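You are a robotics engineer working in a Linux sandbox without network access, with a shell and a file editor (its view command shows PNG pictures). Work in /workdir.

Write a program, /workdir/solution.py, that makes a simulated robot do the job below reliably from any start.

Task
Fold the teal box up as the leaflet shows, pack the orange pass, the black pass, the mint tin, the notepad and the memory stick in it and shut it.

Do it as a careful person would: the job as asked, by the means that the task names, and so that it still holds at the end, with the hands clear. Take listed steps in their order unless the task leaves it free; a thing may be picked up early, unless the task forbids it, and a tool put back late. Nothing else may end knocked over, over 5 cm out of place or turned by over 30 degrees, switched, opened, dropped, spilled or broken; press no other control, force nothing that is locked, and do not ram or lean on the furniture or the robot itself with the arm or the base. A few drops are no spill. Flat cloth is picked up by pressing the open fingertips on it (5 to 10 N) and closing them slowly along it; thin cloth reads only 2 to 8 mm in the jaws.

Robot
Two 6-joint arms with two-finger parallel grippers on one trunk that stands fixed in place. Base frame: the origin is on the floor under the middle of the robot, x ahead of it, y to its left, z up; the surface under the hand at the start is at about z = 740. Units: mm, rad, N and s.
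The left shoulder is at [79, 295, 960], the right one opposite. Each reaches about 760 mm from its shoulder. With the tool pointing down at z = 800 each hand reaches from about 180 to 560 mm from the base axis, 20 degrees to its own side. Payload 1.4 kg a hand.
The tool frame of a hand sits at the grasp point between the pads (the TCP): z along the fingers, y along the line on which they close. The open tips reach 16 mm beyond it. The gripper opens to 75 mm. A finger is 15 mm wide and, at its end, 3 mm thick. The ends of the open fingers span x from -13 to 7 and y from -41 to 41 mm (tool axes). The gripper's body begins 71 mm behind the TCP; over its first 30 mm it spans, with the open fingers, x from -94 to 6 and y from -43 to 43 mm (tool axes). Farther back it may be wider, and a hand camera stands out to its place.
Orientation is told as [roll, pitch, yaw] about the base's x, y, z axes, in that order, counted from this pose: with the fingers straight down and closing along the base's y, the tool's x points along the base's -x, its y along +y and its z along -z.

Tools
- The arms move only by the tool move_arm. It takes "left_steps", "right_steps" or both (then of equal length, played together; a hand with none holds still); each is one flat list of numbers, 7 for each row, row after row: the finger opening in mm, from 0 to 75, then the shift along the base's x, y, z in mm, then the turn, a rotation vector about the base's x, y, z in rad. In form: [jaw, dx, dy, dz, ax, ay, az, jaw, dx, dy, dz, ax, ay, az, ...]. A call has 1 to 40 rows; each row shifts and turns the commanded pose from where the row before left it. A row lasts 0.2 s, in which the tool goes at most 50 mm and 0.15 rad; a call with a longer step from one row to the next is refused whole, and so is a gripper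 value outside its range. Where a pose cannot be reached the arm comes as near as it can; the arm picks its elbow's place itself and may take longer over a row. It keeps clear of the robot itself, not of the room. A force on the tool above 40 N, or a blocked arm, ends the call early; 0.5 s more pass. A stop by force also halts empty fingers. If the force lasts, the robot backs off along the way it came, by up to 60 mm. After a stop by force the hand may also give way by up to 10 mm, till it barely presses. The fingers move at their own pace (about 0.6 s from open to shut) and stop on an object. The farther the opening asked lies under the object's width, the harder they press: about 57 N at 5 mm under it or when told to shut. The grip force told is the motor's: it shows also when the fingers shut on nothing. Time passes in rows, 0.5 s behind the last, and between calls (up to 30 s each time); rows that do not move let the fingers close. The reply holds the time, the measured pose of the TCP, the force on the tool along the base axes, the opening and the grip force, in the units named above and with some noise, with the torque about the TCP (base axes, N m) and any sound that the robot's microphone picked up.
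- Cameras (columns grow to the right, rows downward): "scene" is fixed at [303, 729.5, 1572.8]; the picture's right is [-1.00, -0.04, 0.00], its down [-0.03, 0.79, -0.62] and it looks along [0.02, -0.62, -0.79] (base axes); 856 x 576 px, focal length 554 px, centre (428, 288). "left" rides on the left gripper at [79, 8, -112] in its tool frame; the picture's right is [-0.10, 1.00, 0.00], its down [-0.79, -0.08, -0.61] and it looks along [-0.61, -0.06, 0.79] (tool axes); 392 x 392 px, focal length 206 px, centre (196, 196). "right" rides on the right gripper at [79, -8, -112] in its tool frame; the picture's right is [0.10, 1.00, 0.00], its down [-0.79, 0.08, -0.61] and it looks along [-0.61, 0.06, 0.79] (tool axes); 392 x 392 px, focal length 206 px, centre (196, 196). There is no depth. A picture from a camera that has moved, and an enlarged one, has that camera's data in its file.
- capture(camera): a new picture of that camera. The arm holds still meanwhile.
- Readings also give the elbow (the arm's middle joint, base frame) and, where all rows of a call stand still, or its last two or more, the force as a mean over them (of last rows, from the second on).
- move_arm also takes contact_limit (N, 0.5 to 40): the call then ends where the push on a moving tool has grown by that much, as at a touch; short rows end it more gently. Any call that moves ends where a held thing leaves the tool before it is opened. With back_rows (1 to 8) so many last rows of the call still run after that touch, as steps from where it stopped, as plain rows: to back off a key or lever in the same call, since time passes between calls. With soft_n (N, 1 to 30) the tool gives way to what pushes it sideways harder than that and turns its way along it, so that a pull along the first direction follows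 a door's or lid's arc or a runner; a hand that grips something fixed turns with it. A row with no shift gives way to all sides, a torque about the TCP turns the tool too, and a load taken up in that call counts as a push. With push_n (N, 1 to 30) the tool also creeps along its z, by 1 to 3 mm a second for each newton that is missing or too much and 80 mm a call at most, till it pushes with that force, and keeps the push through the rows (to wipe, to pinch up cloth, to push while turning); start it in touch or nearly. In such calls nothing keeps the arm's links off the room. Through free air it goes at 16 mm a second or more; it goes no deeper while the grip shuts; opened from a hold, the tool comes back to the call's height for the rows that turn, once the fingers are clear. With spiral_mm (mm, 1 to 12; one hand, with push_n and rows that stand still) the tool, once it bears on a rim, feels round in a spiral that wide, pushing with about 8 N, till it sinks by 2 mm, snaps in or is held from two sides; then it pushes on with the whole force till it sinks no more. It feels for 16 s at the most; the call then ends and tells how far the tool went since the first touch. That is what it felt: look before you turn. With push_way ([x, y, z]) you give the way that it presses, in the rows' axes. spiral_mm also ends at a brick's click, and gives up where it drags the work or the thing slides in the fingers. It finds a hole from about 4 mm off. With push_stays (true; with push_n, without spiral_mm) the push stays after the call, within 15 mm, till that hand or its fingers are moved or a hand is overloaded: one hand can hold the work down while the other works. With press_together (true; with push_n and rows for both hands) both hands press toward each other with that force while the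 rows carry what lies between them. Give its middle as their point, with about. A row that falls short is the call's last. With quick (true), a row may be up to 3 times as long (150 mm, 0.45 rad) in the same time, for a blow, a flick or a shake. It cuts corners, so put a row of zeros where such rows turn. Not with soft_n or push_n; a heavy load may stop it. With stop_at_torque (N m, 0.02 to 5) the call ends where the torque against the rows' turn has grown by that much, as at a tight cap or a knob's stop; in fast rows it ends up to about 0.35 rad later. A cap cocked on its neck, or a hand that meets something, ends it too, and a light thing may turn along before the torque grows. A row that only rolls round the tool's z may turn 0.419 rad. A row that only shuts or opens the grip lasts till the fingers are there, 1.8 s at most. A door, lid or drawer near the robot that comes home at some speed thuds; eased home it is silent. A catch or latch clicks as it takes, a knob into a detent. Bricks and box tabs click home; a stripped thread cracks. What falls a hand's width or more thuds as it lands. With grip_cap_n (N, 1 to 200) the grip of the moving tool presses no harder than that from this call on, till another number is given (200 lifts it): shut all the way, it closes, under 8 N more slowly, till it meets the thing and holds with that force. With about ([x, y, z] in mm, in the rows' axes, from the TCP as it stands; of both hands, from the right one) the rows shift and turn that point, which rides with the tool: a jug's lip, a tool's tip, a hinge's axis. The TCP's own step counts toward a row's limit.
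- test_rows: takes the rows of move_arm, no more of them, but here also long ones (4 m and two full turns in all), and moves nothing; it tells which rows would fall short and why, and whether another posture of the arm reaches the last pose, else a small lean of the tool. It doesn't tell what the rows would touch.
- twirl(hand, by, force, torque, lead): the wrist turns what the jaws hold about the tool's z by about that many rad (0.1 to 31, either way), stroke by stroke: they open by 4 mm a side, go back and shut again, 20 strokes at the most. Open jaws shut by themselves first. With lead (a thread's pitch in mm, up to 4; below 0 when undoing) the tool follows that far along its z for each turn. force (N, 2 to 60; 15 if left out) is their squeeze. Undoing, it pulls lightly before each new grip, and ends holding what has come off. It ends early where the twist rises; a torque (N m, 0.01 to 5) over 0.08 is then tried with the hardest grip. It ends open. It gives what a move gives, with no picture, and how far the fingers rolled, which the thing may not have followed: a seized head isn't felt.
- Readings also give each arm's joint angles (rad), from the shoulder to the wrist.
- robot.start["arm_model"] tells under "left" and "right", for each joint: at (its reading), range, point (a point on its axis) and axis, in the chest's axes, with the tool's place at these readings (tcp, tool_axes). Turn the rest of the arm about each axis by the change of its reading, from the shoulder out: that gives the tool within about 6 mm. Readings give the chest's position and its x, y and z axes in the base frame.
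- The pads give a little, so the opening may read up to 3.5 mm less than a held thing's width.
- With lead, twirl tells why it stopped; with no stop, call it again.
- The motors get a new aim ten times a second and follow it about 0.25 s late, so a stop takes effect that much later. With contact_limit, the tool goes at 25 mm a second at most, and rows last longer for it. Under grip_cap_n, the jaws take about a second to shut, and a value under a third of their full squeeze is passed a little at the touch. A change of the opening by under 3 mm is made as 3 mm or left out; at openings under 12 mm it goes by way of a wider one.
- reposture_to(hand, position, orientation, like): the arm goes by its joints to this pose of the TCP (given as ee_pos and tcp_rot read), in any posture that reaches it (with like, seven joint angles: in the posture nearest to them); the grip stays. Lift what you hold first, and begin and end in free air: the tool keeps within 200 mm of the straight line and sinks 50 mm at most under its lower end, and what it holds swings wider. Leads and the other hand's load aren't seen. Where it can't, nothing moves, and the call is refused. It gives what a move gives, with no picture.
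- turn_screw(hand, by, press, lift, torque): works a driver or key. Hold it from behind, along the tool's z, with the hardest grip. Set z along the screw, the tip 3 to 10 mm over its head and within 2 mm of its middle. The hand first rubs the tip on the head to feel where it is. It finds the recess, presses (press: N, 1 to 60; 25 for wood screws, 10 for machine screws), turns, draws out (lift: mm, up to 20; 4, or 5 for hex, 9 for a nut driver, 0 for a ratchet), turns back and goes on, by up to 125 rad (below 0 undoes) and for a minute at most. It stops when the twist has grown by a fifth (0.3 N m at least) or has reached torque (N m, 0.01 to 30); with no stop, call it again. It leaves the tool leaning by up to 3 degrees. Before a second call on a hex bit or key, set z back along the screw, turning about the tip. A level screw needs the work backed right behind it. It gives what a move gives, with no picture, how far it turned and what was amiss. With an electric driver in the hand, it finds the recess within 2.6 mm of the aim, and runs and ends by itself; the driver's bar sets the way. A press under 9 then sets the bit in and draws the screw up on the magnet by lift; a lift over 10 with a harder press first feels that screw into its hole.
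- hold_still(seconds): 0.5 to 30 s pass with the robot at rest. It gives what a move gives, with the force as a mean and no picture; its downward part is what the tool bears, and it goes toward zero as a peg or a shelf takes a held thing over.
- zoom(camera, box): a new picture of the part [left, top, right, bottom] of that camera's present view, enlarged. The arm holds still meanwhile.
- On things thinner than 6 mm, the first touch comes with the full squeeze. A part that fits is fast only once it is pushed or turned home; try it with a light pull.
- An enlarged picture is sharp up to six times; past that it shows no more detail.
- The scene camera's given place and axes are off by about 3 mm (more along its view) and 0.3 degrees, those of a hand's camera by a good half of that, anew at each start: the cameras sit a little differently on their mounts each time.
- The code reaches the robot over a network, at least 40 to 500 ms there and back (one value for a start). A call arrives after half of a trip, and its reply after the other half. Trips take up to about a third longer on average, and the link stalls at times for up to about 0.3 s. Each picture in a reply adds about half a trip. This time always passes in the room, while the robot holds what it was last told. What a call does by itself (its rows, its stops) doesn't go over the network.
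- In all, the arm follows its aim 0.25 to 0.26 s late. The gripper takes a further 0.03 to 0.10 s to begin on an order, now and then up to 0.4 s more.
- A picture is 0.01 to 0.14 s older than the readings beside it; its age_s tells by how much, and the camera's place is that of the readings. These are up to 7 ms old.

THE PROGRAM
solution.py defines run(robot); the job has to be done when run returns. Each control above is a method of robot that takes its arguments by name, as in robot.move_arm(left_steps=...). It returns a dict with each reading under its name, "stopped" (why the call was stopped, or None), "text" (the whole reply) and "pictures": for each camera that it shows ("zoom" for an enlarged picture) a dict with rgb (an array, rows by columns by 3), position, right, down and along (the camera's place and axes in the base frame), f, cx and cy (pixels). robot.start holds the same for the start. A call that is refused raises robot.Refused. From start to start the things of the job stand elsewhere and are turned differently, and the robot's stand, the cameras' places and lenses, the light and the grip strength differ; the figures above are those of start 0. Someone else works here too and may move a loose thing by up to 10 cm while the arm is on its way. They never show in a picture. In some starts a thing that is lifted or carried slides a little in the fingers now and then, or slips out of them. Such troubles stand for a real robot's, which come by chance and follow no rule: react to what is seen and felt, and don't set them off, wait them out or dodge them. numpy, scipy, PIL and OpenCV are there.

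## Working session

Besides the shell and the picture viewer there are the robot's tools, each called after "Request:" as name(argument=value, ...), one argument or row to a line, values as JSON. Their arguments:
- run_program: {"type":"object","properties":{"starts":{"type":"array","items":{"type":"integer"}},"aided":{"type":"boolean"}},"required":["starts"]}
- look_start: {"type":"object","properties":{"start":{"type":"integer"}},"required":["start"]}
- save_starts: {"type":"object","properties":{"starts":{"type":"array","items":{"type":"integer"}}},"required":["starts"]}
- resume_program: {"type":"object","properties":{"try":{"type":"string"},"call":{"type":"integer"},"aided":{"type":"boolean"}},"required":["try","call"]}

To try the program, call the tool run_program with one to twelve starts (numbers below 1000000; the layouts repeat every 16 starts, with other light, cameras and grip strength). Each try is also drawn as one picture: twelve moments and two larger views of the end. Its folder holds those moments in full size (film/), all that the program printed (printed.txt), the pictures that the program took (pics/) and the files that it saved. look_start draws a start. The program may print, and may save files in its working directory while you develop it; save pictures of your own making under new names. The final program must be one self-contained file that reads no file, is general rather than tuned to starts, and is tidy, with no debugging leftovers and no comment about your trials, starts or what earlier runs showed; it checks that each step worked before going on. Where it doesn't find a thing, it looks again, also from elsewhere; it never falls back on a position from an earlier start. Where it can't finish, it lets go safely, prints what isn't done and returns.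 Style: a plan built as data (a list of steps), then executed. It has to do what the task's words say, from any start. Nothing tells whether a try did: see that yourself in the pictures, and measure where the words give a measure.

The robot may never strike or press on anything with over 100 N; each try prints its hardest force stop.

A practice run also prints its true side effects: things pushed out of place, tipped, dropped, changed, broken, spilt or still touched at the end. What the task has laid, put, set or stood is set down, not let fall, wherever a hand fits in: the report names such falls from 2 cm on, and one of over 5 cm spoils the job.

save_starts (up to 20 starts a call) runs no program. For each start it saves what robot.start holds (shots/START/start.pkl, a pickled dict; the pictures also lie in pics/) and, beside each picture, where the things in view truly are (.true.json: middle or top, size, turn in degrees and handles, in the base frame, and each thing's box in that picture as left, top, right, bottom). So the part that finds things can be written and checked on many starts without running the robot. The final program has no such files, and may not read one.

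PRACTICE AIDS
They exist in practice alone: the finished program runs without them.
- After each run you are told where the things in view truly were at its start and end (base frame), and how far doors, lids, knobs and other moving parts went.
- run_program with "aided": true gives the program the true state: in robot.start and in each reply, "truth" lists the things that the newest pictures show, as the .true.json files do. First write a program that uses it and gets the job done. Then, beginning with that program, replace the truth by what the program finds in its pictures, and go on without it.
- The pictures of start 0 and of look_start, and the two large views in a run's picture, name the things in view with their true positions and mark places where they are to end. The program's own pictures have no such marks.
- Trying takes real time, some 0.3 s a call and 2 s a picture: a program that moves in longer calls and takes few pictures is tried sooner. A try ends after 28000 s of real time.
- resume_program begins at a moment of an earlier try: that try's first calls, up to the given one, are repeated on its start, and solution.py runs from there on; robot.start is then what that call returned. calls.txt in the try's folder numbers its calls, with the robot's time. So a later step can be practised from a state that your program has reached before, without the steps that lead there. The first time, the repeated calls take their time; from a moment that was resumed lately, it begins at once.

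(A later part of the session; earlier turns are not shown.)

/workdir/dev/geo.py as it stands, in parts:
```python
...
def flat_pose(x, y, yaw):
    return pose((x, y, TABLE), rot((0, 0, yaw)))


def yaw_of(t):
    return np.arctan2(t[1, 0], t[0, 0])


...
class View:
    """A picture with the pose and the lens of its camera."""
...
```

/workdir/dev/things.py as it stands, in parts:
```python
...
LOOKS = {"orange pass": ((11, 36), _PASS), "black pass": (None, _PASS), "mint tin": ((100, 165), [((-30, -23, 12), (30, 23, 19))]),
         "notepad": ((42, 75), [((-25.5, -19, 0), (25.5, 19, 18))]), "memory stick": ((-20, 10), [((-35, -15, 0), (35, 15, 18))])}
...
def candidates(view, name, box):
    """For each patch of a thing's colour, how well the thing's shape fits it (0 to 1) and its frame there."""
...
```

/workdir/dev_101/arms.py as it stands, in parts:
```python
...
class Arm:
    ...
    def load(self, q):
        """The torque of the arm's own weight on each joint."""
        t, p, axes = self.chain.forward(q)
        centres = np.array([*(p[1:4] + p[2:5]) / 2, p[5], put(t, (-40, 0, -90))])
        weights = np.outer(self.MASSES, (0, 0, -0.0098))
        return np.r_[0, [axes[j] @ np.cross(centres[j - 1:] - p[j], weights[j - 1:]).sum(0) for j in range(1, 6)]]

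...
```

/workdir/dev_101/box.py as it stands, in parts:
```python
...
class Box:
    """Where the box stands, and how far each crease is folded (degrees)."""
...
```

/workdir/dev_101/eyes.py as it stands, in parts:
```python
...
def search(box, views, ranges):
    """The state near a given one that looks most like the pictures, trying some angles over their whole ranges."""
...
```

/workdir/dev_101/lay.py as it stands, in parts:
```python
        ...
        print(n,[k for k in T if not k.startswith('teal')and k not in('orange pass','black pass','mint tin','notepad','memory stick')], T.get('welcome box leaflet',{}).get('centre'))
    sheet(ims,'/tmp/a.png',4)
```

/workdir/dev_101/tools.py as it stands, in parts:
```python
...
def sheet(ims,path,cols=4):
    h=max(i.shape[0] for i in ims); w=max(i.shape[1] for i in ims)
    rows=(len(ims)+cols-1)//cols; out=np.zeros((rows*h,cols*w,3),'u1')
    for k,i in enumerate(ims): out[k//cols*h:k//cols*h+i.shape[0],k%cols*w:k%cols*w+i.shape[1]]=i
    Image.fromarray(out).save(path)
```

View /workdir/runs/102_start207/film.png

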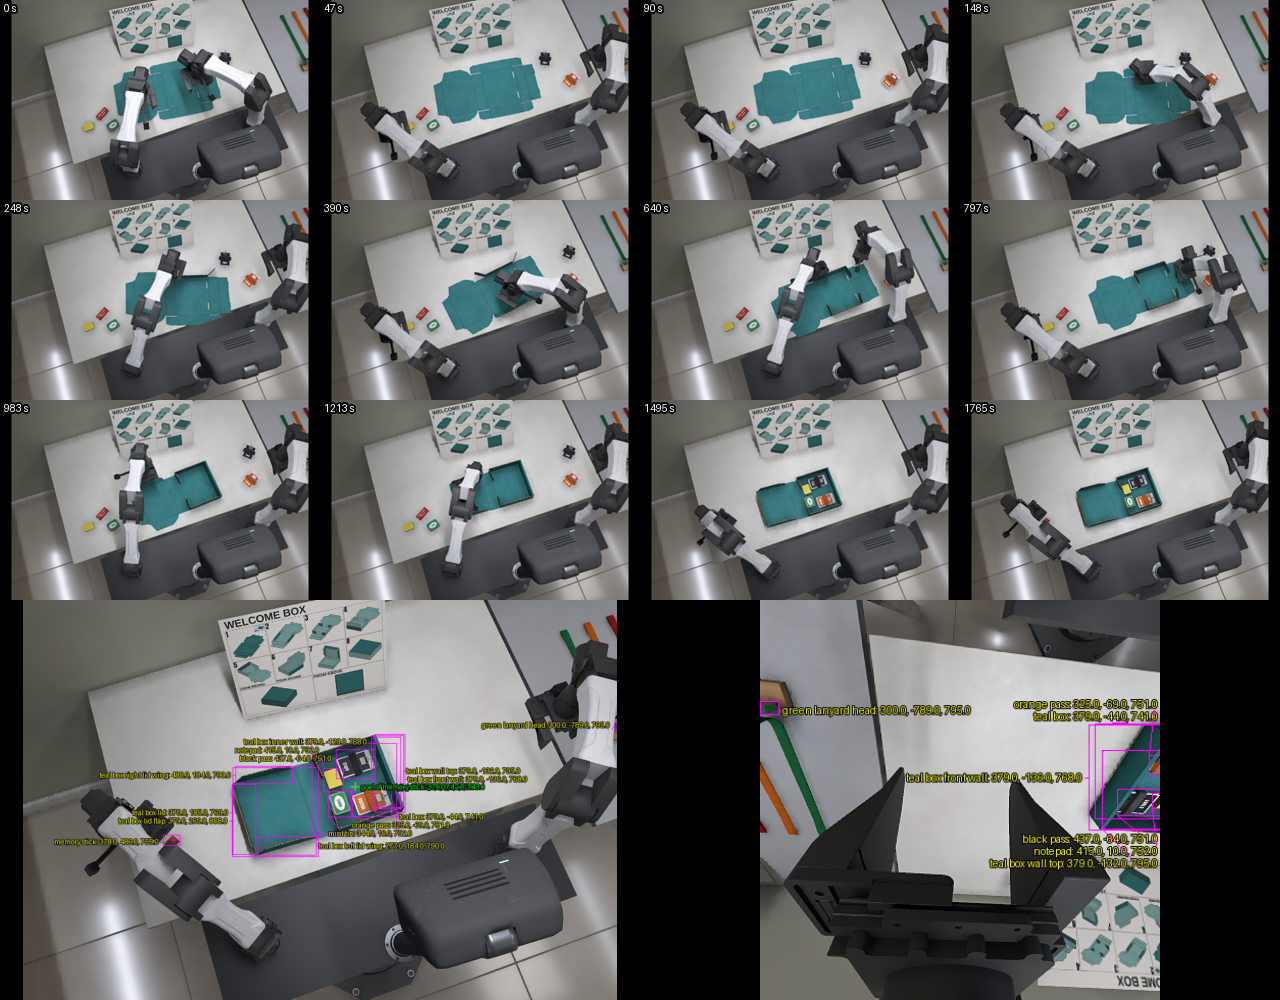

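View /workdir/runs/102_start200/film.png

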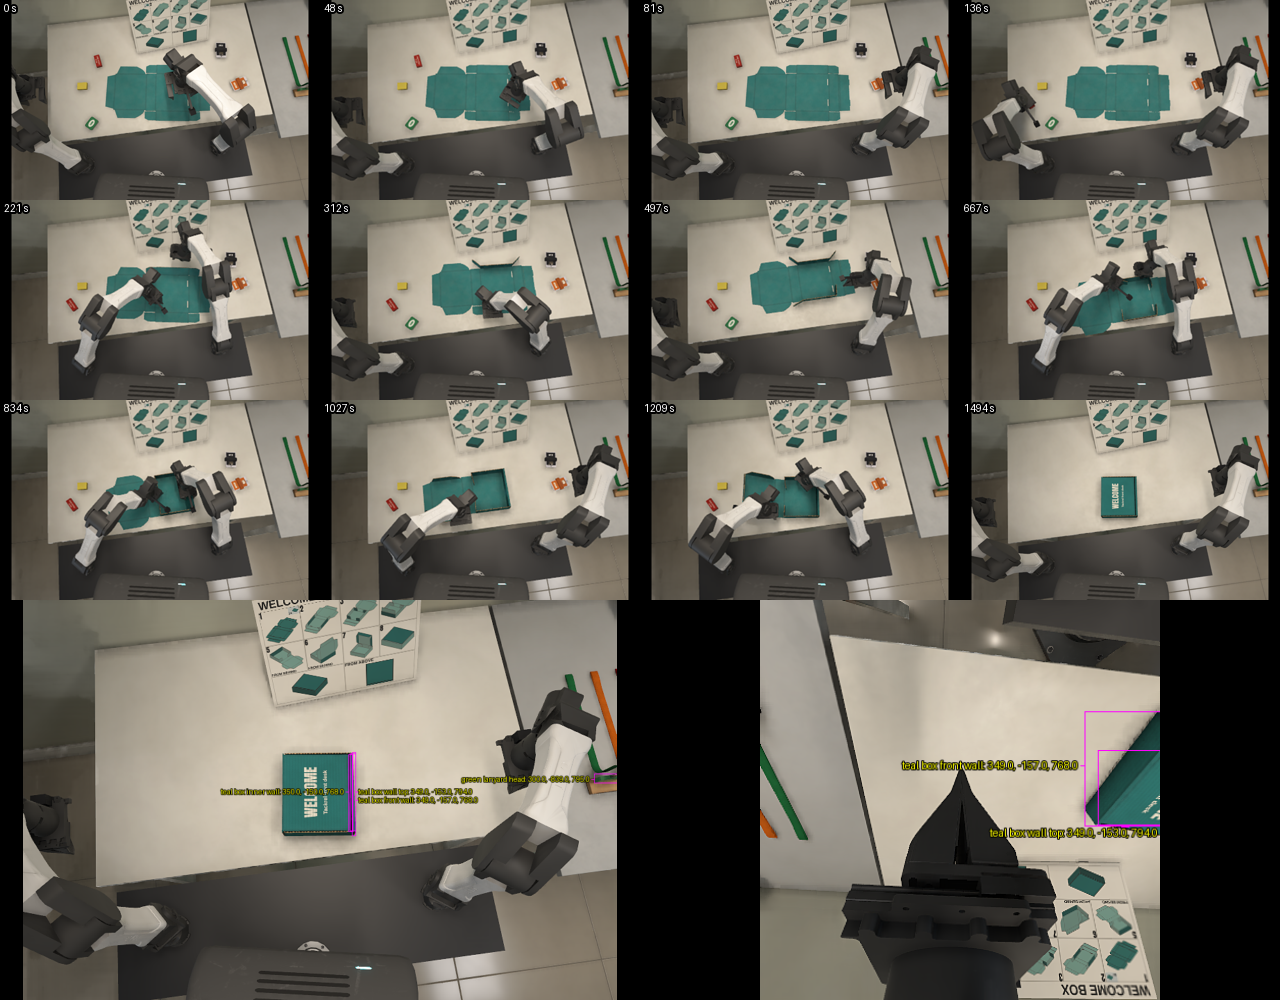

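```bash
cd /workdir; cp -r dev dev_102; cp solution.py solution_102.py; ls runs/102_start207; ls runs/102_start207/pics | wc -l; ls runs/102_start207/pics | tail -70 | tr '\n' ' '; ls runs/102_start207/film; tail -3 runs/102_start207/calls.txt | cut -c1-300; grep -n -i -E "stop|force" runs/102_start200/calls.txt runs/102_start211/calls.txt | cut -c1-250 | head; df -h /workdir | tail -1
```

```text
calls.txt
film
film.png
pics
printed.txt
solution.py
536
779_zoom.json 779_zoom.png 781_left.json 781_left.png 783_left.json 783_left.png 785_left.json 785_left.png 787_left.json 787_left.png 789_left.json 789_left.png 791_left.json 791_left.png 794_left.json 794_left.png 803_left.json 803_left.png 804_zoom.json 804_zoom.png 806_left.json 806_left.png 808_left.json 808_left.png 810_left.json 810_left.png 812_left.json 812_left.png 814_left.json 814_left.png 816_left.json 816_left.png 820_left.json 820_left.png 829_left.json 829_left.png 830_zoom.json 830_zoom.png 832_left.json 832_left.png 834_left.json 834_left.png 836_left.json 836_left.png 838_left.json 838_left.png 840_left.json 840_left.png 842_left.json 842_left.png 845_left.json 845_left.png 854_left.json 854_left.png 855_zoom.json 855_zoom.png 857_left.json 857_left.png 859_left.json 859_left.png 861_left.json 861_left.png 863_left.json 863_left.png 865_left.json 865_left.png 867_left.json 867_left.png 870_left.json 870_left.png 00_0s.png
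01_47s.png
02_90s.png
03_148s.png
04_248s.png
05_390s.png
06_640s.png
07_797s.png
08_983s.png
09_1213s.png
10_1495s.png
11_1765s.png
818 1762.6 s move_arm
819 1763.6 s reposture_to
820 1764.7 s reposture_to
/dev/vda        252G   22G   60G  27% /
```

```bash
cd /workdir/runs/102_start207; ls pics | grep png | sed 's/.png//' | awk -F_ '$1>=640 && $1<=780' | tr '\n' ' '; sed -n 625,700p calls.txt | tr '\n' ';'; cat pics/794_left.json; cat > /workdir/dev/sheet.py <<'EOF'
import sys,glob,cv2,numpy as np,os
run,a,b=sys.argv[1],int(sys.argv[2]),int(sys.argv[3]); cols=int(sys.argv[4]) if len(sys.argv)>4 else 4; S=int(sys.argv[5]) if len(sys.argv)>5 else 392
fs=[f for f in sorted(glob.glob(f'/workdir/runs/{run}/pics/*.png'),key=lambda f:int(os.path.basename(f).split('_')[0])) if a<=int(os.path.basename(f).split('_')[0])<=b]
ims=[]
for f in fs:
    im=cv2.imread(f); s=S/max(im.shape[:2]); im=cv2.resize(im,None,fx=s,fy=s,interpolation=cv2.INTER_AREA); c=np.zeros((S,S,3),np.uint8); c[:im.shape[0],:im.shape[1]]=im[:S,:S]
    cv2.putText(c,os.path.basename(f)[:-4],(3,14),0,.5,(0,255,255),1); ims.append(c)
while len(ims)%cols: ims.append(ims[0]*0)
cv2.imwrite('/tmp/a.png',np.vstack([np.hstack(ims[k:k+cols]) for k in range(0,len(ims),cols)]))
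EOF
```

```text
643_right 645_right 648_right 652_right 653_zoom 658_right 660_left 663_left 667_left 668_zoom 673_left 675_left 677_left 682_left 683_zoom 688_left 690_left 692_left 701_left 702_zoom 704_left 706_left 708_left 710_left 712_left 714_left 717_left 727_left 728_zoom 730_left 732_left 734_left 736_left 738_left 740_left 743_left 752_left 753_zoom 755_left 757_left 759_left 761_left 763_left 765_left 769_left 778_left 779_zoom 625 1437.2 s move_arm;626 1440.2 s move_arm;627 1440.5 s capture;628 1446.5 s move_arm;629 1446.8 s capture;630 1450.5 s move_arm;631 1450.8 s capture;632 1454.3 s move_arm;633 1459.0 s move_arm;634 1460.6 s move_arm;635 1462.4 s move_arm;636 1464.1 s move_arm;637 1465.2 s move_arm;638 1466.2 s reposture_to;639 1467.3 s reposture_to;640 1467.6 s capture;641 1468.1 s zoom;642 1471.8 s move_arm;643 1472.2 s capture;644 1475.4 s move_arm;645 1475.7 s capture;646 1479.0 s move_arm;647 1479.3 s capture;648 1481.5 s move_arm;649 1481.9 s capture;650 1484.0 s move_arm;651 1484.3 s capture;652 1487.7 s move_arm;653 1488.0 s capture;654 1490.8 s move_arm;655 1491.9 s move_arm;656 1492.2 s capture;657 1495.5 s move_arm;658 1500.1 s move_arm;659 1502.0 s move_arm;660 1503.8 s move_arm;661 1505.4 s move_arm;662 1506.5 s move_arm;663 1507.5 s reposture_to;664 1508.5 s reposture_to;665 1508.9 s capture;666 1509.4 s zoom;667 1513.3 s move_arm;668 1513.7 s capture;669 1516.8 s move_arm;670 1517.1 s capture;671 1520.4 s move_arm;672 1520.7 s capture;673 1523.0 s move_arm;674 1523.3 s capture;675 1525.4 s move_arm;676 1525.7 s capture;677 1529.0 s move_arm;678 1529.3 s capture;679 1532.2 s move_arm;680 1533.2 s move_arm;681 1533.6 s capture;682 1537.0 s move_arm;683 1541.7 s move_arm;684 1543.5 s move_arm;685 1545.3 s move_arm;686 1547.0 s move_arm;687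 1548.0 s move_arm;688 1549.0 s reposture_to;689 1550.1 s reposture_to;690 1550.4 s capture;691 1550.9 s zoom;692 1554.9 s move_arm;693 1555.2 s capture;694 1557.3 s move_arm;695 1557.6 s capture;696 1560.9 s move_arm;697 1561.2 s capture;698 1563.5 s move_arm;699 1563.8 s capture;700 1566.9 s move_arm;{"position": [308.8, 585.4, 900.8], "right": [0.8662, 0.4994, -0.0201], "down": [0.3423, -0.5633, 0.752], "along": [0.3642, -0.6582, -0.6588], "f": 205.7, "cx": 196.0, "cy": 196.0, "age_s": 0.045}
```

```bash
cd /workdir/dev; python3 sheet.py 102_start207 658 717 5 300
```

```text
(no output)
```

View /tmp/a.png

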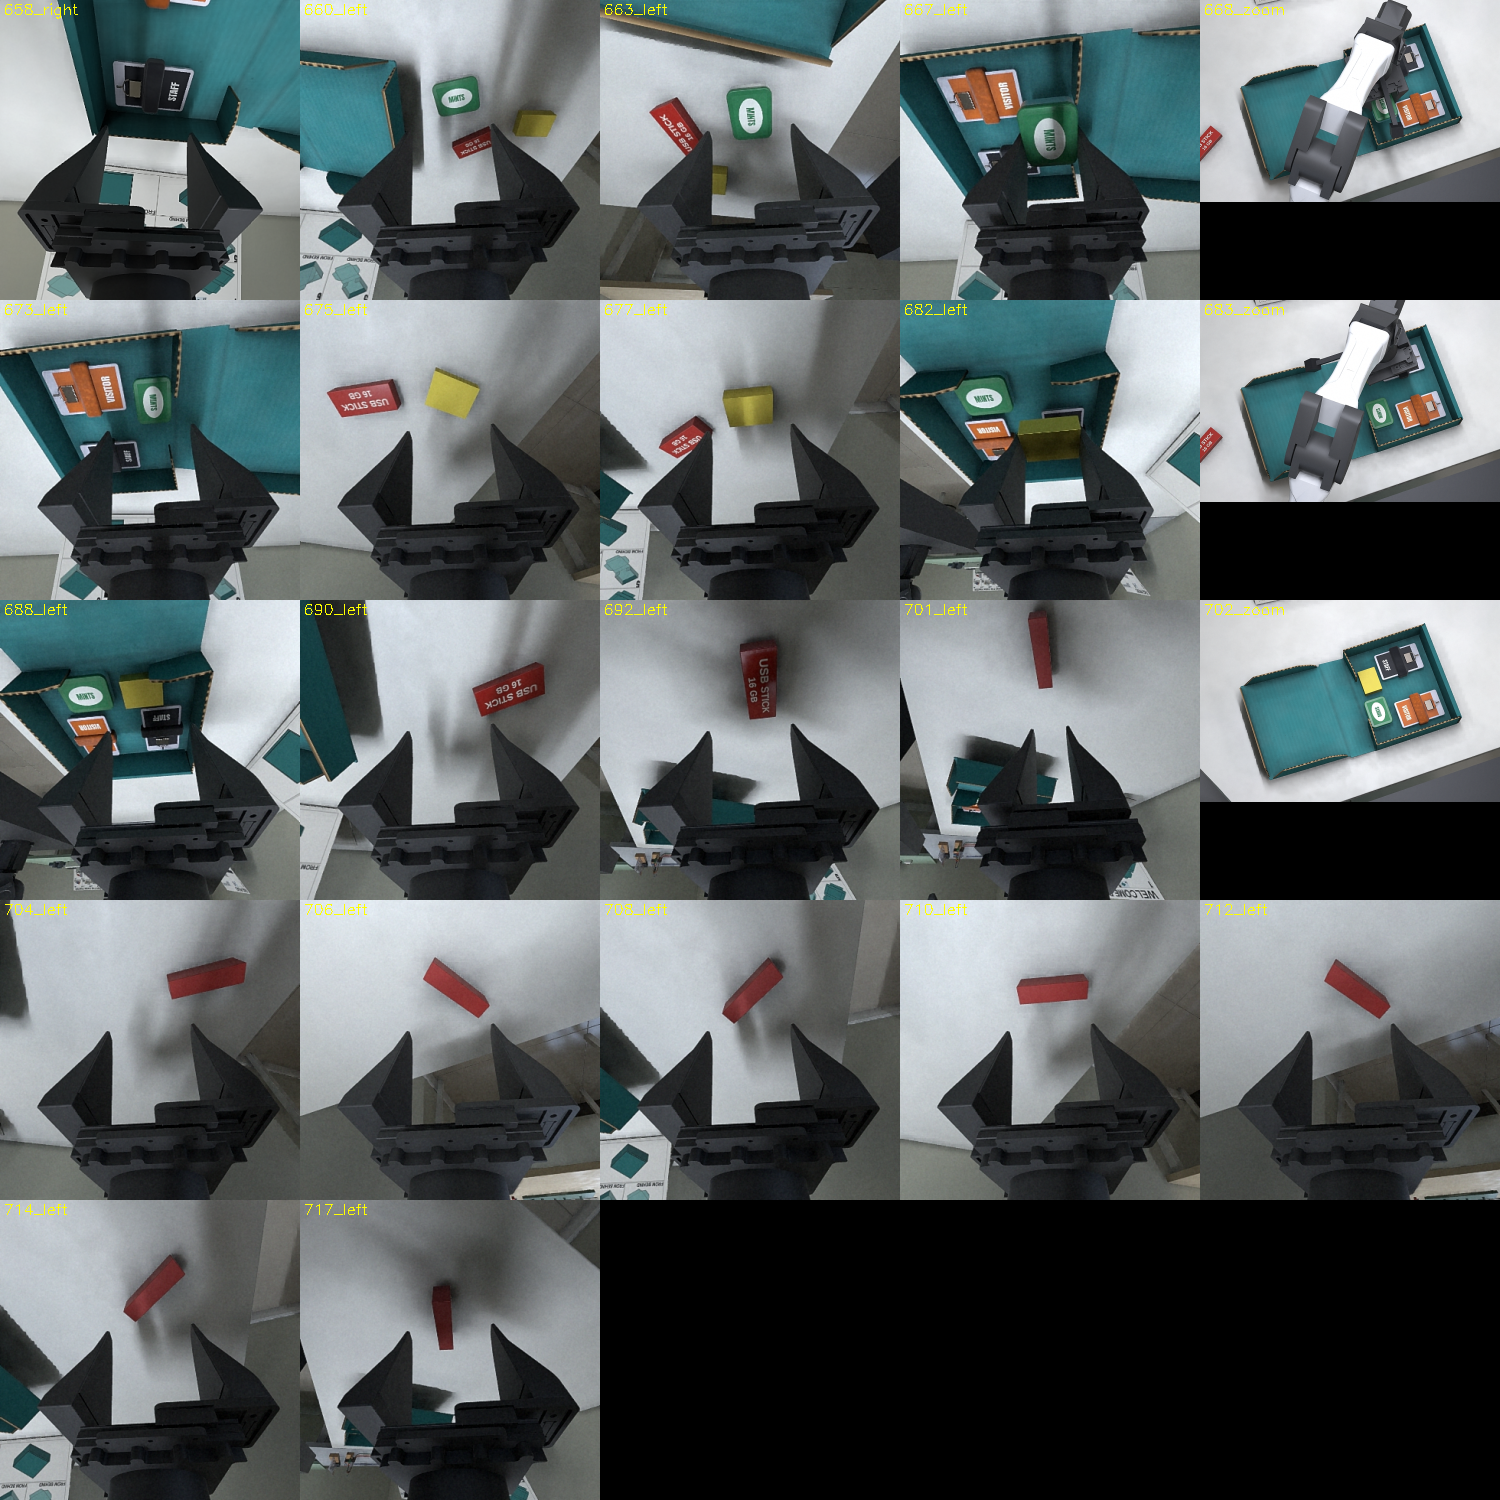

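```bash
cd /workdir
for n in 690 692 701 717; do cat runs/102_start207/pics/${n}_left.json; echo; done
cat > solution.py <<'EOF'
def run(robot):
    def show(r):
        print({k: v for k, v in r.items() if k.startswith("left_")}, [t for t in r.get("truth", []) if "stick" in t["name"]])
    show(robot.start)
    show(robot.capture(camera="left"))
    robot.capture(camera="scene")
    for jaw in (48, 42, 36, 30, 24, 18):
        show(robot.move_arm(left_steps=[jaw, 0, 0, 0, 0, 0, 0] * 2, grip_cap_n=10))
        robot.capture(camera="left")
EOF
```

```text
{"position": [342.5, 358.0, 929.6], "right": [-0.1656, 0.9861, 0.0152], "down": [0.8032, 0.1259, 0.5823], "along": [0.5724, 0.1086, -0.8128], "f": 205.7, "cx": 196.0, "cy": 196.0, "age_s": 0.019}
{"position": [328.7, 537.6, 900.0], "right": [0.8951, 0.4456, -0.0145], "down": [0.3033, -0.5845, 0.7525], "along": [0.3268, -0.6781, -0.6583], "f": 205.7, "cx": 196.0, "cy": 196.0, "age_s": 0.029}
{"position": [331.4, 535.7, 958.0], "right": [0.8953, 0.4451, -0.0158], "down": [0.3026, -0.5821, 0.7547], "along": [0.3268, -0.6805, -0.6559], "f": 205.7, "cx": 196.0, "cy": 196.0, "age_s": 0.035}
{"position": [305.1, 579.1, 899.8], "right": [0.8752, 0.4833, -0.0212], "down": [0.3322, -0.5686, 0.7525], "along": [0.3516, -0.6656, -0.6582], "f": 205.7, "cx": 196.0, "cy": 196.0, "age_s": 0.044}
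```

Request:
resume_program(
  try="102_start207",
  call=632,
  aided=true,
)

```text
start 207: the program ran to its end; ended at 1467 s after 14 calls; force stops 0; side effects: none; picture: runs/103_start207/film.png
truly, at the start (base frame, mm): teal box middle [404.0, -71.0, 741.0], turned -7.0 degrees; orange pass middle [318.0, -452.0, 748.0], turned -157.0 degrees; teal box inside top [404.0, -69.0, 743.0], turned -7.0 degrees; black pass middle [483.0, -365.0, 748.0], turned -114.0 degrees; mint tin middle [320.0, 340.0, 749.0], turned 106.0 degrees; notepad middle [356.0, 465.0, 749.0], turned 93.0 degrees; memory stick middle [400.0, 377.0, 749.0], turned -58.0 degrees; teal box left side middle [271.0, -53.0, 741.0], turned to 0.0 degrees (shut 90.0, open 0.0); teal box left front ear middle [256.0, -170.0, 741.0], turned to -0.0 degrees (shut 90.0, open 0.0); teal box front wall middle [388.0, -188.0, 741.0], turned to -0.0 degrees (shut 90.0, open 0.0); teal box wall top middle [384.0, -218.0, 741.0], turned to -0.0 degrees (shut 90.0, open 0.0); teal box left lid wing middle [312.0, 178.0, 741.0], turned to 0.0 degrees (shut 90.0, open 0.0); teal box inner wall middle [381.0, -247.0, 741.0], turned to -0.0 degrees (shut 90.0, open 0.0); teal box left back ear middle [287.0, 63.0, 741.0], turned to 0.0 degrees (shut 90.0, open 0.0); teal box back wall middle [419.0, 47.0, 741.0], turned to -0.0 degrees (shut 90.0, open 0.0); teal box lid middle [433.0, 159.0, 741.0], turned to 0.0 degrees (shut 90.0, open 0.0)
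truly, at the end (base frame, mm): teal box middle [379.0, -44.0, 741.0], turned 0.0 degrees; orange pass middle [325.0, -69.0, 751.0], turned 180.0 degrees; teal box inside top [379.0, -42.0, 743.0], turned 0.0 degrees; black pass middle [437.0, -64.0, 751.0], turned 180.0 degrees; mint tin middle [344.0, 16.0, 752.0], turned 0.0 degrees; notepad middle [415.0, 10.0, 752.0], turned 0.0 degrees; memory stick middle [356.0, 474.0, 755.0], turned -57.0 degrees; teal box lid flap middle [379.0, 269.0, 808.0], turned to 79.7 degrees (shut 90.0, open 0.0); teal box lid middle [379.0, 185.0, 769.0], turned to -1.6 degrees (shut 90.0, open 0.0); teal box left lid wing middle [277.0, 184.0, 790.0], turned to 91.4 degrees (shut 90.0, open 0.0); teal box right lid wing middle [480.0, 184.0, 790.0], turned to 93.2 degrees (shut 90.0, open 0.0); teal box back wall middle [379.0, 74.0, 747.0], turned to 12.5 degrees (shut 90.0, open 0.0); green lanyard head middle [300.0, -789.0, 795.0], turned -90.0 degrees; teal box wall top middle [379.0, -132.0, 795.0], turned to 90.2 degrees (shut 90.0, open 0.0); teal box left back ear middle [302.0, 43.0, 768.0], turned to 92.4 degrees (shut 90.0, open 0.0); teal box right back ear middle [456.0, 40.0, 768.0], turned to 97.8 degrees (shut 90.0, open 0.0)
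truly, parts that move: teal box left side turns from 90 (shut) to 0 (open) degrees: 0 at the start, 0 to 159.3 on the way, 90.5 at the end; teal box left front ear turns from 90 (shut) to 0 (open) degrees: -0 at the start, -73.4 to 140.3 on the way, 89.6 at the end; teal box front wall turns from 90 (shut) to 0 (open) degrees: -0 at the start, -0.1 to 90.5 on the way, 89.5 at the end; teal box wall top turns from 90 (shut) to 0 (open) degrees: -0 at the start, -0 to 109 on the way, 90.2 at the end; teal box left lid wing turns from 90 (shut) to 0 (open) degrees: 0 at the start, 0 to 159 on the way, 91.4 at the end; teal box inner wall turns from 90 (shut) to 0 (open) degrees: -0 at the start, -3.5 to 109.6 on the way, 89.1 at the end; teal box left back ear turns from 90 (shut) to 0 (open) degrees: 0 at the start, -73.4 to 155.8 on the way, 92.4 at the end; teal box back wall turns from 90 (shut) to 0 (open) degrees: -0 at the start, -0.1 to 12.5 on the way, 12.5 at the end
}]
{'left_ee_pos': [371.1, 447.8, 759.3], 'left_tcp_rot': [-0.038, -0.192, -1.006], 'left_contact_force': [-0.6, 0.2, 1.2], 'left_mean force': [-1.5, -0.69, 0.57], 'left_moment': [0.02, -0.04, -0.02], 'left_grip_width': 41.9, 'left_grip_force': 0.1, 'left_joint angles': [-0.414, 0.602, 0.0, 1.965, 0.585, 1.375, -1.422], 'left_elbow': [215.0, 368.1, 1178.0]} [{'name': 'memory stick', 'centre': [376.0, 476.0, 755.0], 'size': [70.0, 30.0, 18.0], 'yaw': -76.0, 'tilt': 90, 'foot_top_z': [740.0, 770.0]}]
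{'left_ee_pos': [371.4, 447.6, 759.2], 'left_tcp_rot': [-0.038, -0.192, -1.003], 'left_contact_force': [0.1, 0.1, 0.2], 'left_mean force': [1.05, 0.77, 0.2], 'left_moment': [-0.01, 0.03, -0.03], 'left_grip_width': 35.6, 'left_grip_force': 0.1, 'left_joint angles': [-0.412, 0.602, 0.0, 1.965, 0.583, 1.375, -1.421], 'left_elbow': [215.0, 368.1, 1178.0]} [{'name': 'memory stick', 'centre': [374.0, 475.0, 755.0], 'size': [70.0, 30.0, 18.0], 'yaw': -79.0, 'tilt': 90, 'foot_top_z': [740.0, 770.0]}]
{'left_ee_pos': [369.9, 447.3, 758.6], 'left_tcp_rot': [-0.042, -0.192, -1.005], 'left_contact_force': [1.0, -0.4, -0.1], 'left_mean force': [-0.81, -0.36, 0.52], 'left_moment': [0.01, -0.03, 0.06], 'left_grip_width': 30.1, 'left_grip_force': 0.0, 'left_joint angles': [-0.414, 0.602, 0.0, 1.967, 0.585, 1.375, -1.426], 'left_elbow': [215.0, 368.1, 1178.0]} [{'name': 'memory stick', 'centre': [371.0, 474.0, 755.0], 'size': [70.0, 30.0, 18.0], 'yaw': -82.0, 'tilt': 90, 'foot_top_z': [740.0, 770.0]}]
{'left_ee_pos': [369.7, 447.4, 758.2], 'left_tcp_rot': [-0.042, -0.195, -1.005], 'left_contact_force': [0.0, -0.3, -0.4], 'left_mean force': [0.05, -0.15, 0.02], 'left_moment': [0.03, -0.02, 0.02], 'left_grip_width': 23.2, 'left_grip_force': 0.1, 'left_joint angles': [-0.415, 0.602, 0.0, 1.969, 0.583, 1.372, -1.426], 'left_elbow': [215.0, 368.1, 1178.0]} [{'name': 'memory stick', 'centre': [367.0, 474.0, 755.0], 'size': [70.0, 30.0, 18.0], 'yaw': -78.0, 'tilt': 90, 'foot_top_z': [740.0, 770.0]}]
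{'left_ee_pos': [370.1, 447.3, 758.2], 'left_tcp_rot': [-0.04, -0.195, -1.005], 'left_contact_force': [0.5, 0.0, 0.6], 'left_mean force': [1.27, 0.56, 0.15], 'left_moment': [0.0, -0.01, 0.01], 'left_grip_width': 19.2, 'left_grip_force': 0.0, 'left_joint angles': [-0.415, 0.602, 0.0, 1.97, 0.581, 1.372, -1.426], 'left_elbow': [215.0, 368.1, 1178.0]} [{'name': 'memory stick', 'centre': [356.0, 474.0, 755.0], 'size': [70.0, 30.0, 18.0], 'yaw': -57.0, 'tilt': 90, 'foot_top_z': [740.0, 770.0]}]
```

```bash
cd /workdir; cp solution_102.py solution.py; head -3 runs/103_start207/printed.txt | cut -c1-700; ls runs/103_start207/pics; cd dev; python3 sheet.py 103_start207 0 9999 4 392
```

```text
{'left_ee_pos': [371.9, 449.3, 759.4], 'left_tcp_rot': [-0.031, -0.187, -1.006], 'left_contact_force': [0.7, 0.0, 1.1], 'left_moment': [0.01, -0.02, 0.04], 'left_grip_width': 53.6, 'left_grip_force': 0.0, 'left_joint angles': [-0.414, 0.6, 0.0, 1.963, 0.581, 1.381, -1.422], 'left_elbow': [215.0, 368.1, 1178.0]} [{'name': 'memory stick', 'centre': [382.0, 479.0, 755.0], 'size': [70.0, 30.0, 18.0], 'yaw': -71.0, 'tilt': 90, 'foot_top_z': [740.0, 770.0]}]
{} [{'name': 'memory stick', 'centre': [382.0, 479.0, 755.0], 'size': [70.0, 30.0, 18.0], 'yaw': -71.0, 'tilt': 90, 'foot_top_z': [740.0, 770.0]}]
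{'left_ee_pos': [371.6, 448.4, 759.3], 'left_tcp_rot': [-0.035, -0.194, -1.004], 'left_contact_force': [-0.8, 0.2, -0.4], 'left_mean force': [0.1, -0.14, -0.04], 'left_moment': [0.02, -0.03, 0.01], 'left_grip_width': 47.7, 'left_grip_force': 0.1, 'left_joint angles': [-0.415, 0.6, 0.0, 1.965, 0.583, 1.375, -1.422], 'left_elbow': [215.0, 368.1, 1178.0]} [{'name': 'memory stick', 'centre': [379.0, 477.0, 755.0], 'size': [70.0, 30.0, 18.0], 'yaw': -74.0, 'tilt': 90, 'foot_top_z': [740.0, 770.0]}]
695_left.json
695_left.png
696_scene.json
696_scene.png
698_left.json
698_left.png
700_left.json
700_left.png
702_left.json
702_left.png
704_left.json
704_left.png
706_left.json
706_left.png
708_left.json
708_left.png
```

View /tmp/a.png

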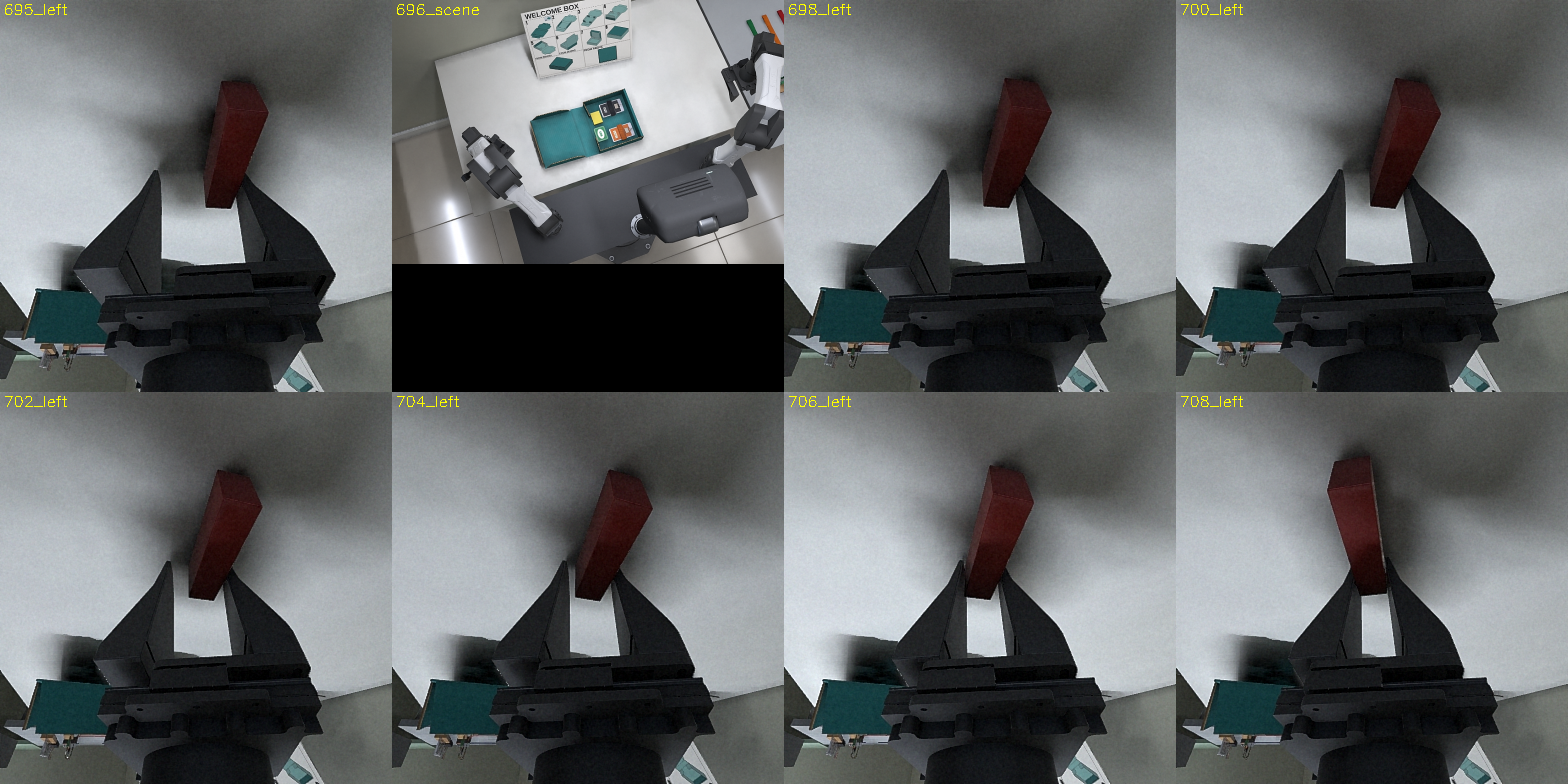

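```bash
cd /workdir; cat > /tmp/st.py <<'EOF'
import sys,json,glob,cv2,numpy as np
sys.path.insert(0,'/workdir')
import solution_102 as S
np.set_printoptions(precision=1,suppress=True)
box=S.Box(S.flat_pose(379,-44,0))
for f in ['102_start207/pics/660_left','102_start207/pics/663_left','102_start207/pics/675_left','102_start207/pics/677_left','102_start207/pics/690_left','102_start207/pics/692_left','103_start207/pics/695_left','102_start207/pics/701_left','102_start207/pics/704_left','102_start207/pics/706_left','102_start207/pics/708_left','102_start207/pics/710_left','102_start207/pics/717_left']:
    p=json.load(open(f'/workdir/runs/{f}.json')); p['rgb']=cv2.imread(f'/workdir/runs/{f}.png')[...,::-1]
    v=S.View(p); out=[]
    for shape in ([((-35, -15, 0), (35, 15, 18))],[((-35, -9, 0), (35, 9, 30))]):
        S.LOOKS['memory stick']=((-20,10),shape)
        c=list(S.candidates(v,'memory stick',box))
        if c: s,fr=max(c,key=S.score_of); out.append(f"{s:.2f} {fr[:2,3]} {np.degrees(S.yaw_of(fr))%180-180:.0f}")
        else: out.append('-')
    print(f[-8:],*out,sep=' | ')
EOF
python3 /tmp/st.py; cd dev; python3 - <<'EOF'
import cv2,numpy as np
a=[cv2.resize(cv2.imread(f'/workdir/runs/{f}.png')[20:260,90:330],None,fx=2,fy=2,interpolation=cv2.INTER_CUBIC) for f in ('102_start207/pics/692_left','103_start207/pics/695_left','103_start207/pics/708_left')]
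cv2.imwrite('/tmp/a.png',np.clip(np.hstack(a)*1.6,0,255))
EOF
```

```text
660_left | 0.74 [391.3 375.3] -57 | 0.78 [387.3 372.3] -58
663_left | 0.68 [394.  378.2] -60 | 0.67 [394.5 369.7] -59
675_left | 0.87 [399.7 374.4] -56 | 0.79 [396.2 374.4] -62
677_left | 0.73 [398.6 375.3] -54 | 0.74 [392.6 375.3] -57
690_left | 0.95 [380.4 432.2] -58 | 0.83 [377.9 429.2] -55
692_left | 0.78 [370.  472.9] -58 | 0.65 [365.5 473.4] -72
695_left | 0.70 [380.4 476.4] -61 | 0.88 [378.4 478.4] -66
701_left | 0.58 [349.3 468.6] -62 | 0.80 [350.8 470.1] -61
704_left | 0.73 [358.  475.7] -58 | 0.93 [353.  470.7] -60
706_left | 0.62 [356.9 474.4] -70 | 0.81 [356.9 472.4] -58
708_left | 0.64 [356.7 470.9] -49 | 0.85 [353.7 471.9] -58
710_left | 0.70 [358.6 474.4] -54 | 0.90 [355.6 471.4] -58
717_left | 0.56 [353.4 471. ] -70 | 0.83 [352.4 473. ] -61[ WARN:0@0.050] global loadsave.cpp:1063 imwrite_ Unsupported depth image for selected encoder is fallbacked to CV_8U.
```

View /tmp/a.png

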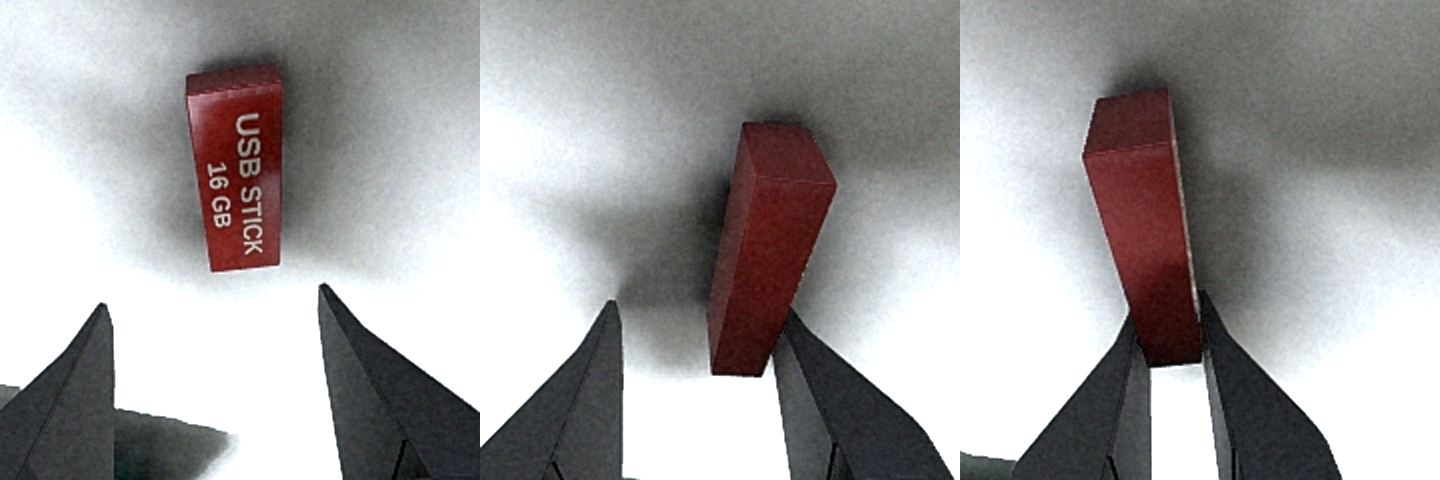

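```bash
cd /workdir; python3 - <<'EOF'
import glob,re,collections,numpy as np
D=collections.defaultdict(list); W=collections.defaultdict(list)
for f in sorted(glob.glob('runs/0[89]*/log.txt')+glob.glob('runs/10*/log.txt')):
    L=open(f).read().split('\n')
    for i,l in enumerate(L):
        m=re.search(r'\]  carry (\w+ ?\w*) (left|right) (\d+)',l)
        if m:
            nxt=[x for x in L[i+1:i+5] if 'route' not in x and 'STOP' not in x]
            s=re.search(r'spot (\w+) \w ([\d.]+) \S+ (\S+)?',nxt[0]) if nxt else None
            D[m[1]].append(float(s[2]) if s else 0)
            if not s or float(s[2])<=0.8: print(f[5:17],l[:70],'|',*[x[:60] for x in nxt[:2]])
            g=[re.search(r'grip ([\d.]+)',x) for x in nxt[:2]]
            g=[x for x in g if x]
            if g: W[m[1],m[3]].append(float(g[0][1]))
for k,v in D.items(): print(k,len(v),np.percentile(v,[0,5,25,50]).round(2))
for k,v in W.items(): print(k,len(v),np.percentile(v,[0,5,50,95,100]).round(1))
EOF
grep -h TROUBLE runs/0[89]*/log.txt runs/10*/log.txt | sed 's/^\[[0-9]*\]//' | cut -c1-70 | sort | uniq -c | sort -rn | head -20
```

```text
080_start17/ [50]  carry memory stick left 30 lean 38.0 [501. 487. -97.] | [52]   spot mem l 0.69 631,370,-114 e0,-3 z749 [54]   grip 31.8 [ 1. -2.  5.]
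080_start23/ [50]  carry memory stick left 30 lean 36.0 [ 393.  595. -139.] | [52]   spot mem l 0.71 657,454,-164 e5,-1 z749 [54]   grip 29.6 [3. 1. 4.]
080_start26/ [737]  carry black pass left 21 lean 0.0 [307. 107.   8.] | [739]   spot bla l 0.71 306,113,9 e3,2 z751 [741]   grip 20.5 [ 1.  1. -2.]
080_start30/ [51]  carry black pass right 21 lean 49.0 [ 480. -306.   23.] | [53]   spot bla r 0.71 695,-252,140 e-9,-8 z748 [55]   grip 20.8 [-2. -1. -3.]
082_start35/ [50]  carry black pass right 21 lean 36.0 [ 395. -569.  109.] | [52]   spot bla r 0.8 596,-508,120 e0,2 z748 [54]   grip 20.7 [-3.  6. -4.]
082_start35/ [682]  carry notepad left 51 lean 12.0 [434. -30. 171.] | [686]   grip 58.7 [-14.  -5. -12.] [686] TROUBLE the notepad isn't gripped as meant
082_start45/ [739]  carry black pass right 21 lean 12.0 [ 440.  -93. -179.] | [741]   spot bla r 0.63 402,-85,90 e-38,13 z751 [743]   grip 20.5 [ 4.  2. -3.]
084_start50/ [84]  carry memory stick left 30 lean 36.0 [395. 469.  -9.] | [86]   spot mem l 0.69 604,411,-21 e4,1 z749 [88]   grip 29.6 [3. 1. 3.]
084_start50/ [108]  carry black pass left 21 lean 0.0 [470. 399. 104.] | [112]   grip 0.0 [ 4. -0.  3.] [112] TROUBLE the black pass isn't gripped as meant
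084_start51/ [50]  carry black pass right 21 lean 48.0 [ 420. -564.  109.] | [52]   spot bla r 0.76 665,-515,23 e-8,14 z748 [54]   grip 16.9 [4. 1. 4.]
084_start51/ [73]  carry black pass right 21 lean 49.0 [ 420. -564.  105.] | [76]   spot bla r 0.75 665,-516,57 e-7,13 z748 [78]   grip 20.7 [ 1.  4. -2.]
084_start52/ [50]  carry black pass right 21 lean 36.0 [ 520. -435.   -7.] | [52]   spot bla r 0.78 634,-377,1 e1,-1 z748 [54]   grip 20.7 [-4.  0. -5.]
084_start58/ [699]  carry mint tin left 47 lean 24.0 [371.  37. 166.] | [702]   spot min l 0.56 297,460,-67 e-1,2 z749 [704]   grip 46.6 [5. 0. 3.]
084_start62/ [66]  carry black pass right 21 lean 49.0 [ 495. -307.   22.] | [68]   spot bla r 0.72 693,-253,138 e-10,-7 z748 [70]   grip 20.3 [-2. -3. -3.]
089_start65/ [60]  carry memory stick left 30 lean 38.0 [520. 488. -97.] | [63]   spot mem l 0.68 638,370,-114 e-1,-3 z749 [65]   grip 31.5 [ 3. -1.  4.]
089_start74/ [778]  carry black pass left 21 lean 0.0 [300. 117.  -1.] | [780]   spot bla l 0.73 300,114,178 e1,-8 z751 [782]   grip 20.6 [ 2. -1. -1.]
089_start74/ [800]  carry black pass left 21 lean 0.0 [302. 117.  -1.] | [802]   spot bla l 0.74 297,118,1 e1,-2 z751 [804]   grip 20.6 [ 2.  0. -1.]
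091_start69/ [665]  carry memory stick left 30 lean 24.0 [401. -62.  91.] | [667]   spot mem l 0.74 346,513,-100 e3,-1 z749 [669]   grip 29.6 [ 5. -0.  3.]
101_start81/ [586]  carry memory stick left 30 lean 36.0 [356. -21.  79.] | [590]   grip 29.9 [ 4. -1.  4.] [594]  see ls 194/256 358,-12,-11 e1,0,0 l1,2,1
memory stick 85 [0.   0.72 0.88 0.9 ]
orange pass 80 [0.81 0.82 0.83 0.84]
black pass 94 [0.   0.73 0.91 0.92]
mint tin 70 [0.56 0.88 0.9  0.91]
notepad 78 [0.   0.9  0.91 0.92]
('memory stick', '30') 85 [29.4 29.4 29.7 31.7 31.9]
('orange pass', '21') 79 [ 0.  20.3 20.6 20.8 21. ]
('black pass', '21') 87 [ 0.  20.1 20.4 20.7 20.8]
('mint tin', '61') 45 [60.5 60.5 60.8 60.9 60.9]
('notepad', '51') 62 [50.5 50.5 50.7 51.9 58.7]
('notepad', '38') 15 [37.6 37.6 37.7 37.8 37.8]
('mint tin', '47') 24 [46.4 46.5 46.6 46.8 46.8]
('black pass', '58') 7 [ 0.  11.6 57.8 67.6 67.6]
     37  TROUBLE an arm was stopped (out of reach)
     23  TROUBLE the arms have no room
     12  TROUBLE the orange pass can't be found
      5  TROUBLE the black pass isn't gripped as meant
      4  TROUBLE the black pass slipped out
      4  TROUBLE an arm was stopped (stopped in row 7 (right hand): the force 
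      4  TROUBLE an arm was stopped (stopped in row 7 (left hand): the force o
      3  TROUBLE the orange pass slipped out
      2  TROUBLE an arm was stopped (stopped in row 9 (right hand): the force 
      2  TROUBLE an arm was stopped (stopped in row 8 (right hand): the force 
      2  TROUBLE an arm was stopped (stopped in row 6 (right hand): the force 
      2  TROUBLE an arm was stopped (stopped in row 3 (right hand): the force 
      2  TROUBLE an arm was stopped (stopped in row 2 (right hand): the force 
      2  TROUBLE an arm was stopped (stopped in row 10 (right hand): the force
      2  TROUBLE an arm was stopped (stopped in row 1 (right hand): the force 
      1  TROUBLE the orange pass isn't gripped as meant
      1  TROUBLE the orange pass has moved
      1  TROUBLE the notepad slipped out
      1  TROUBLE the notepad isn't gripped as meant
      1  TROUBLE the notepad has moved
```

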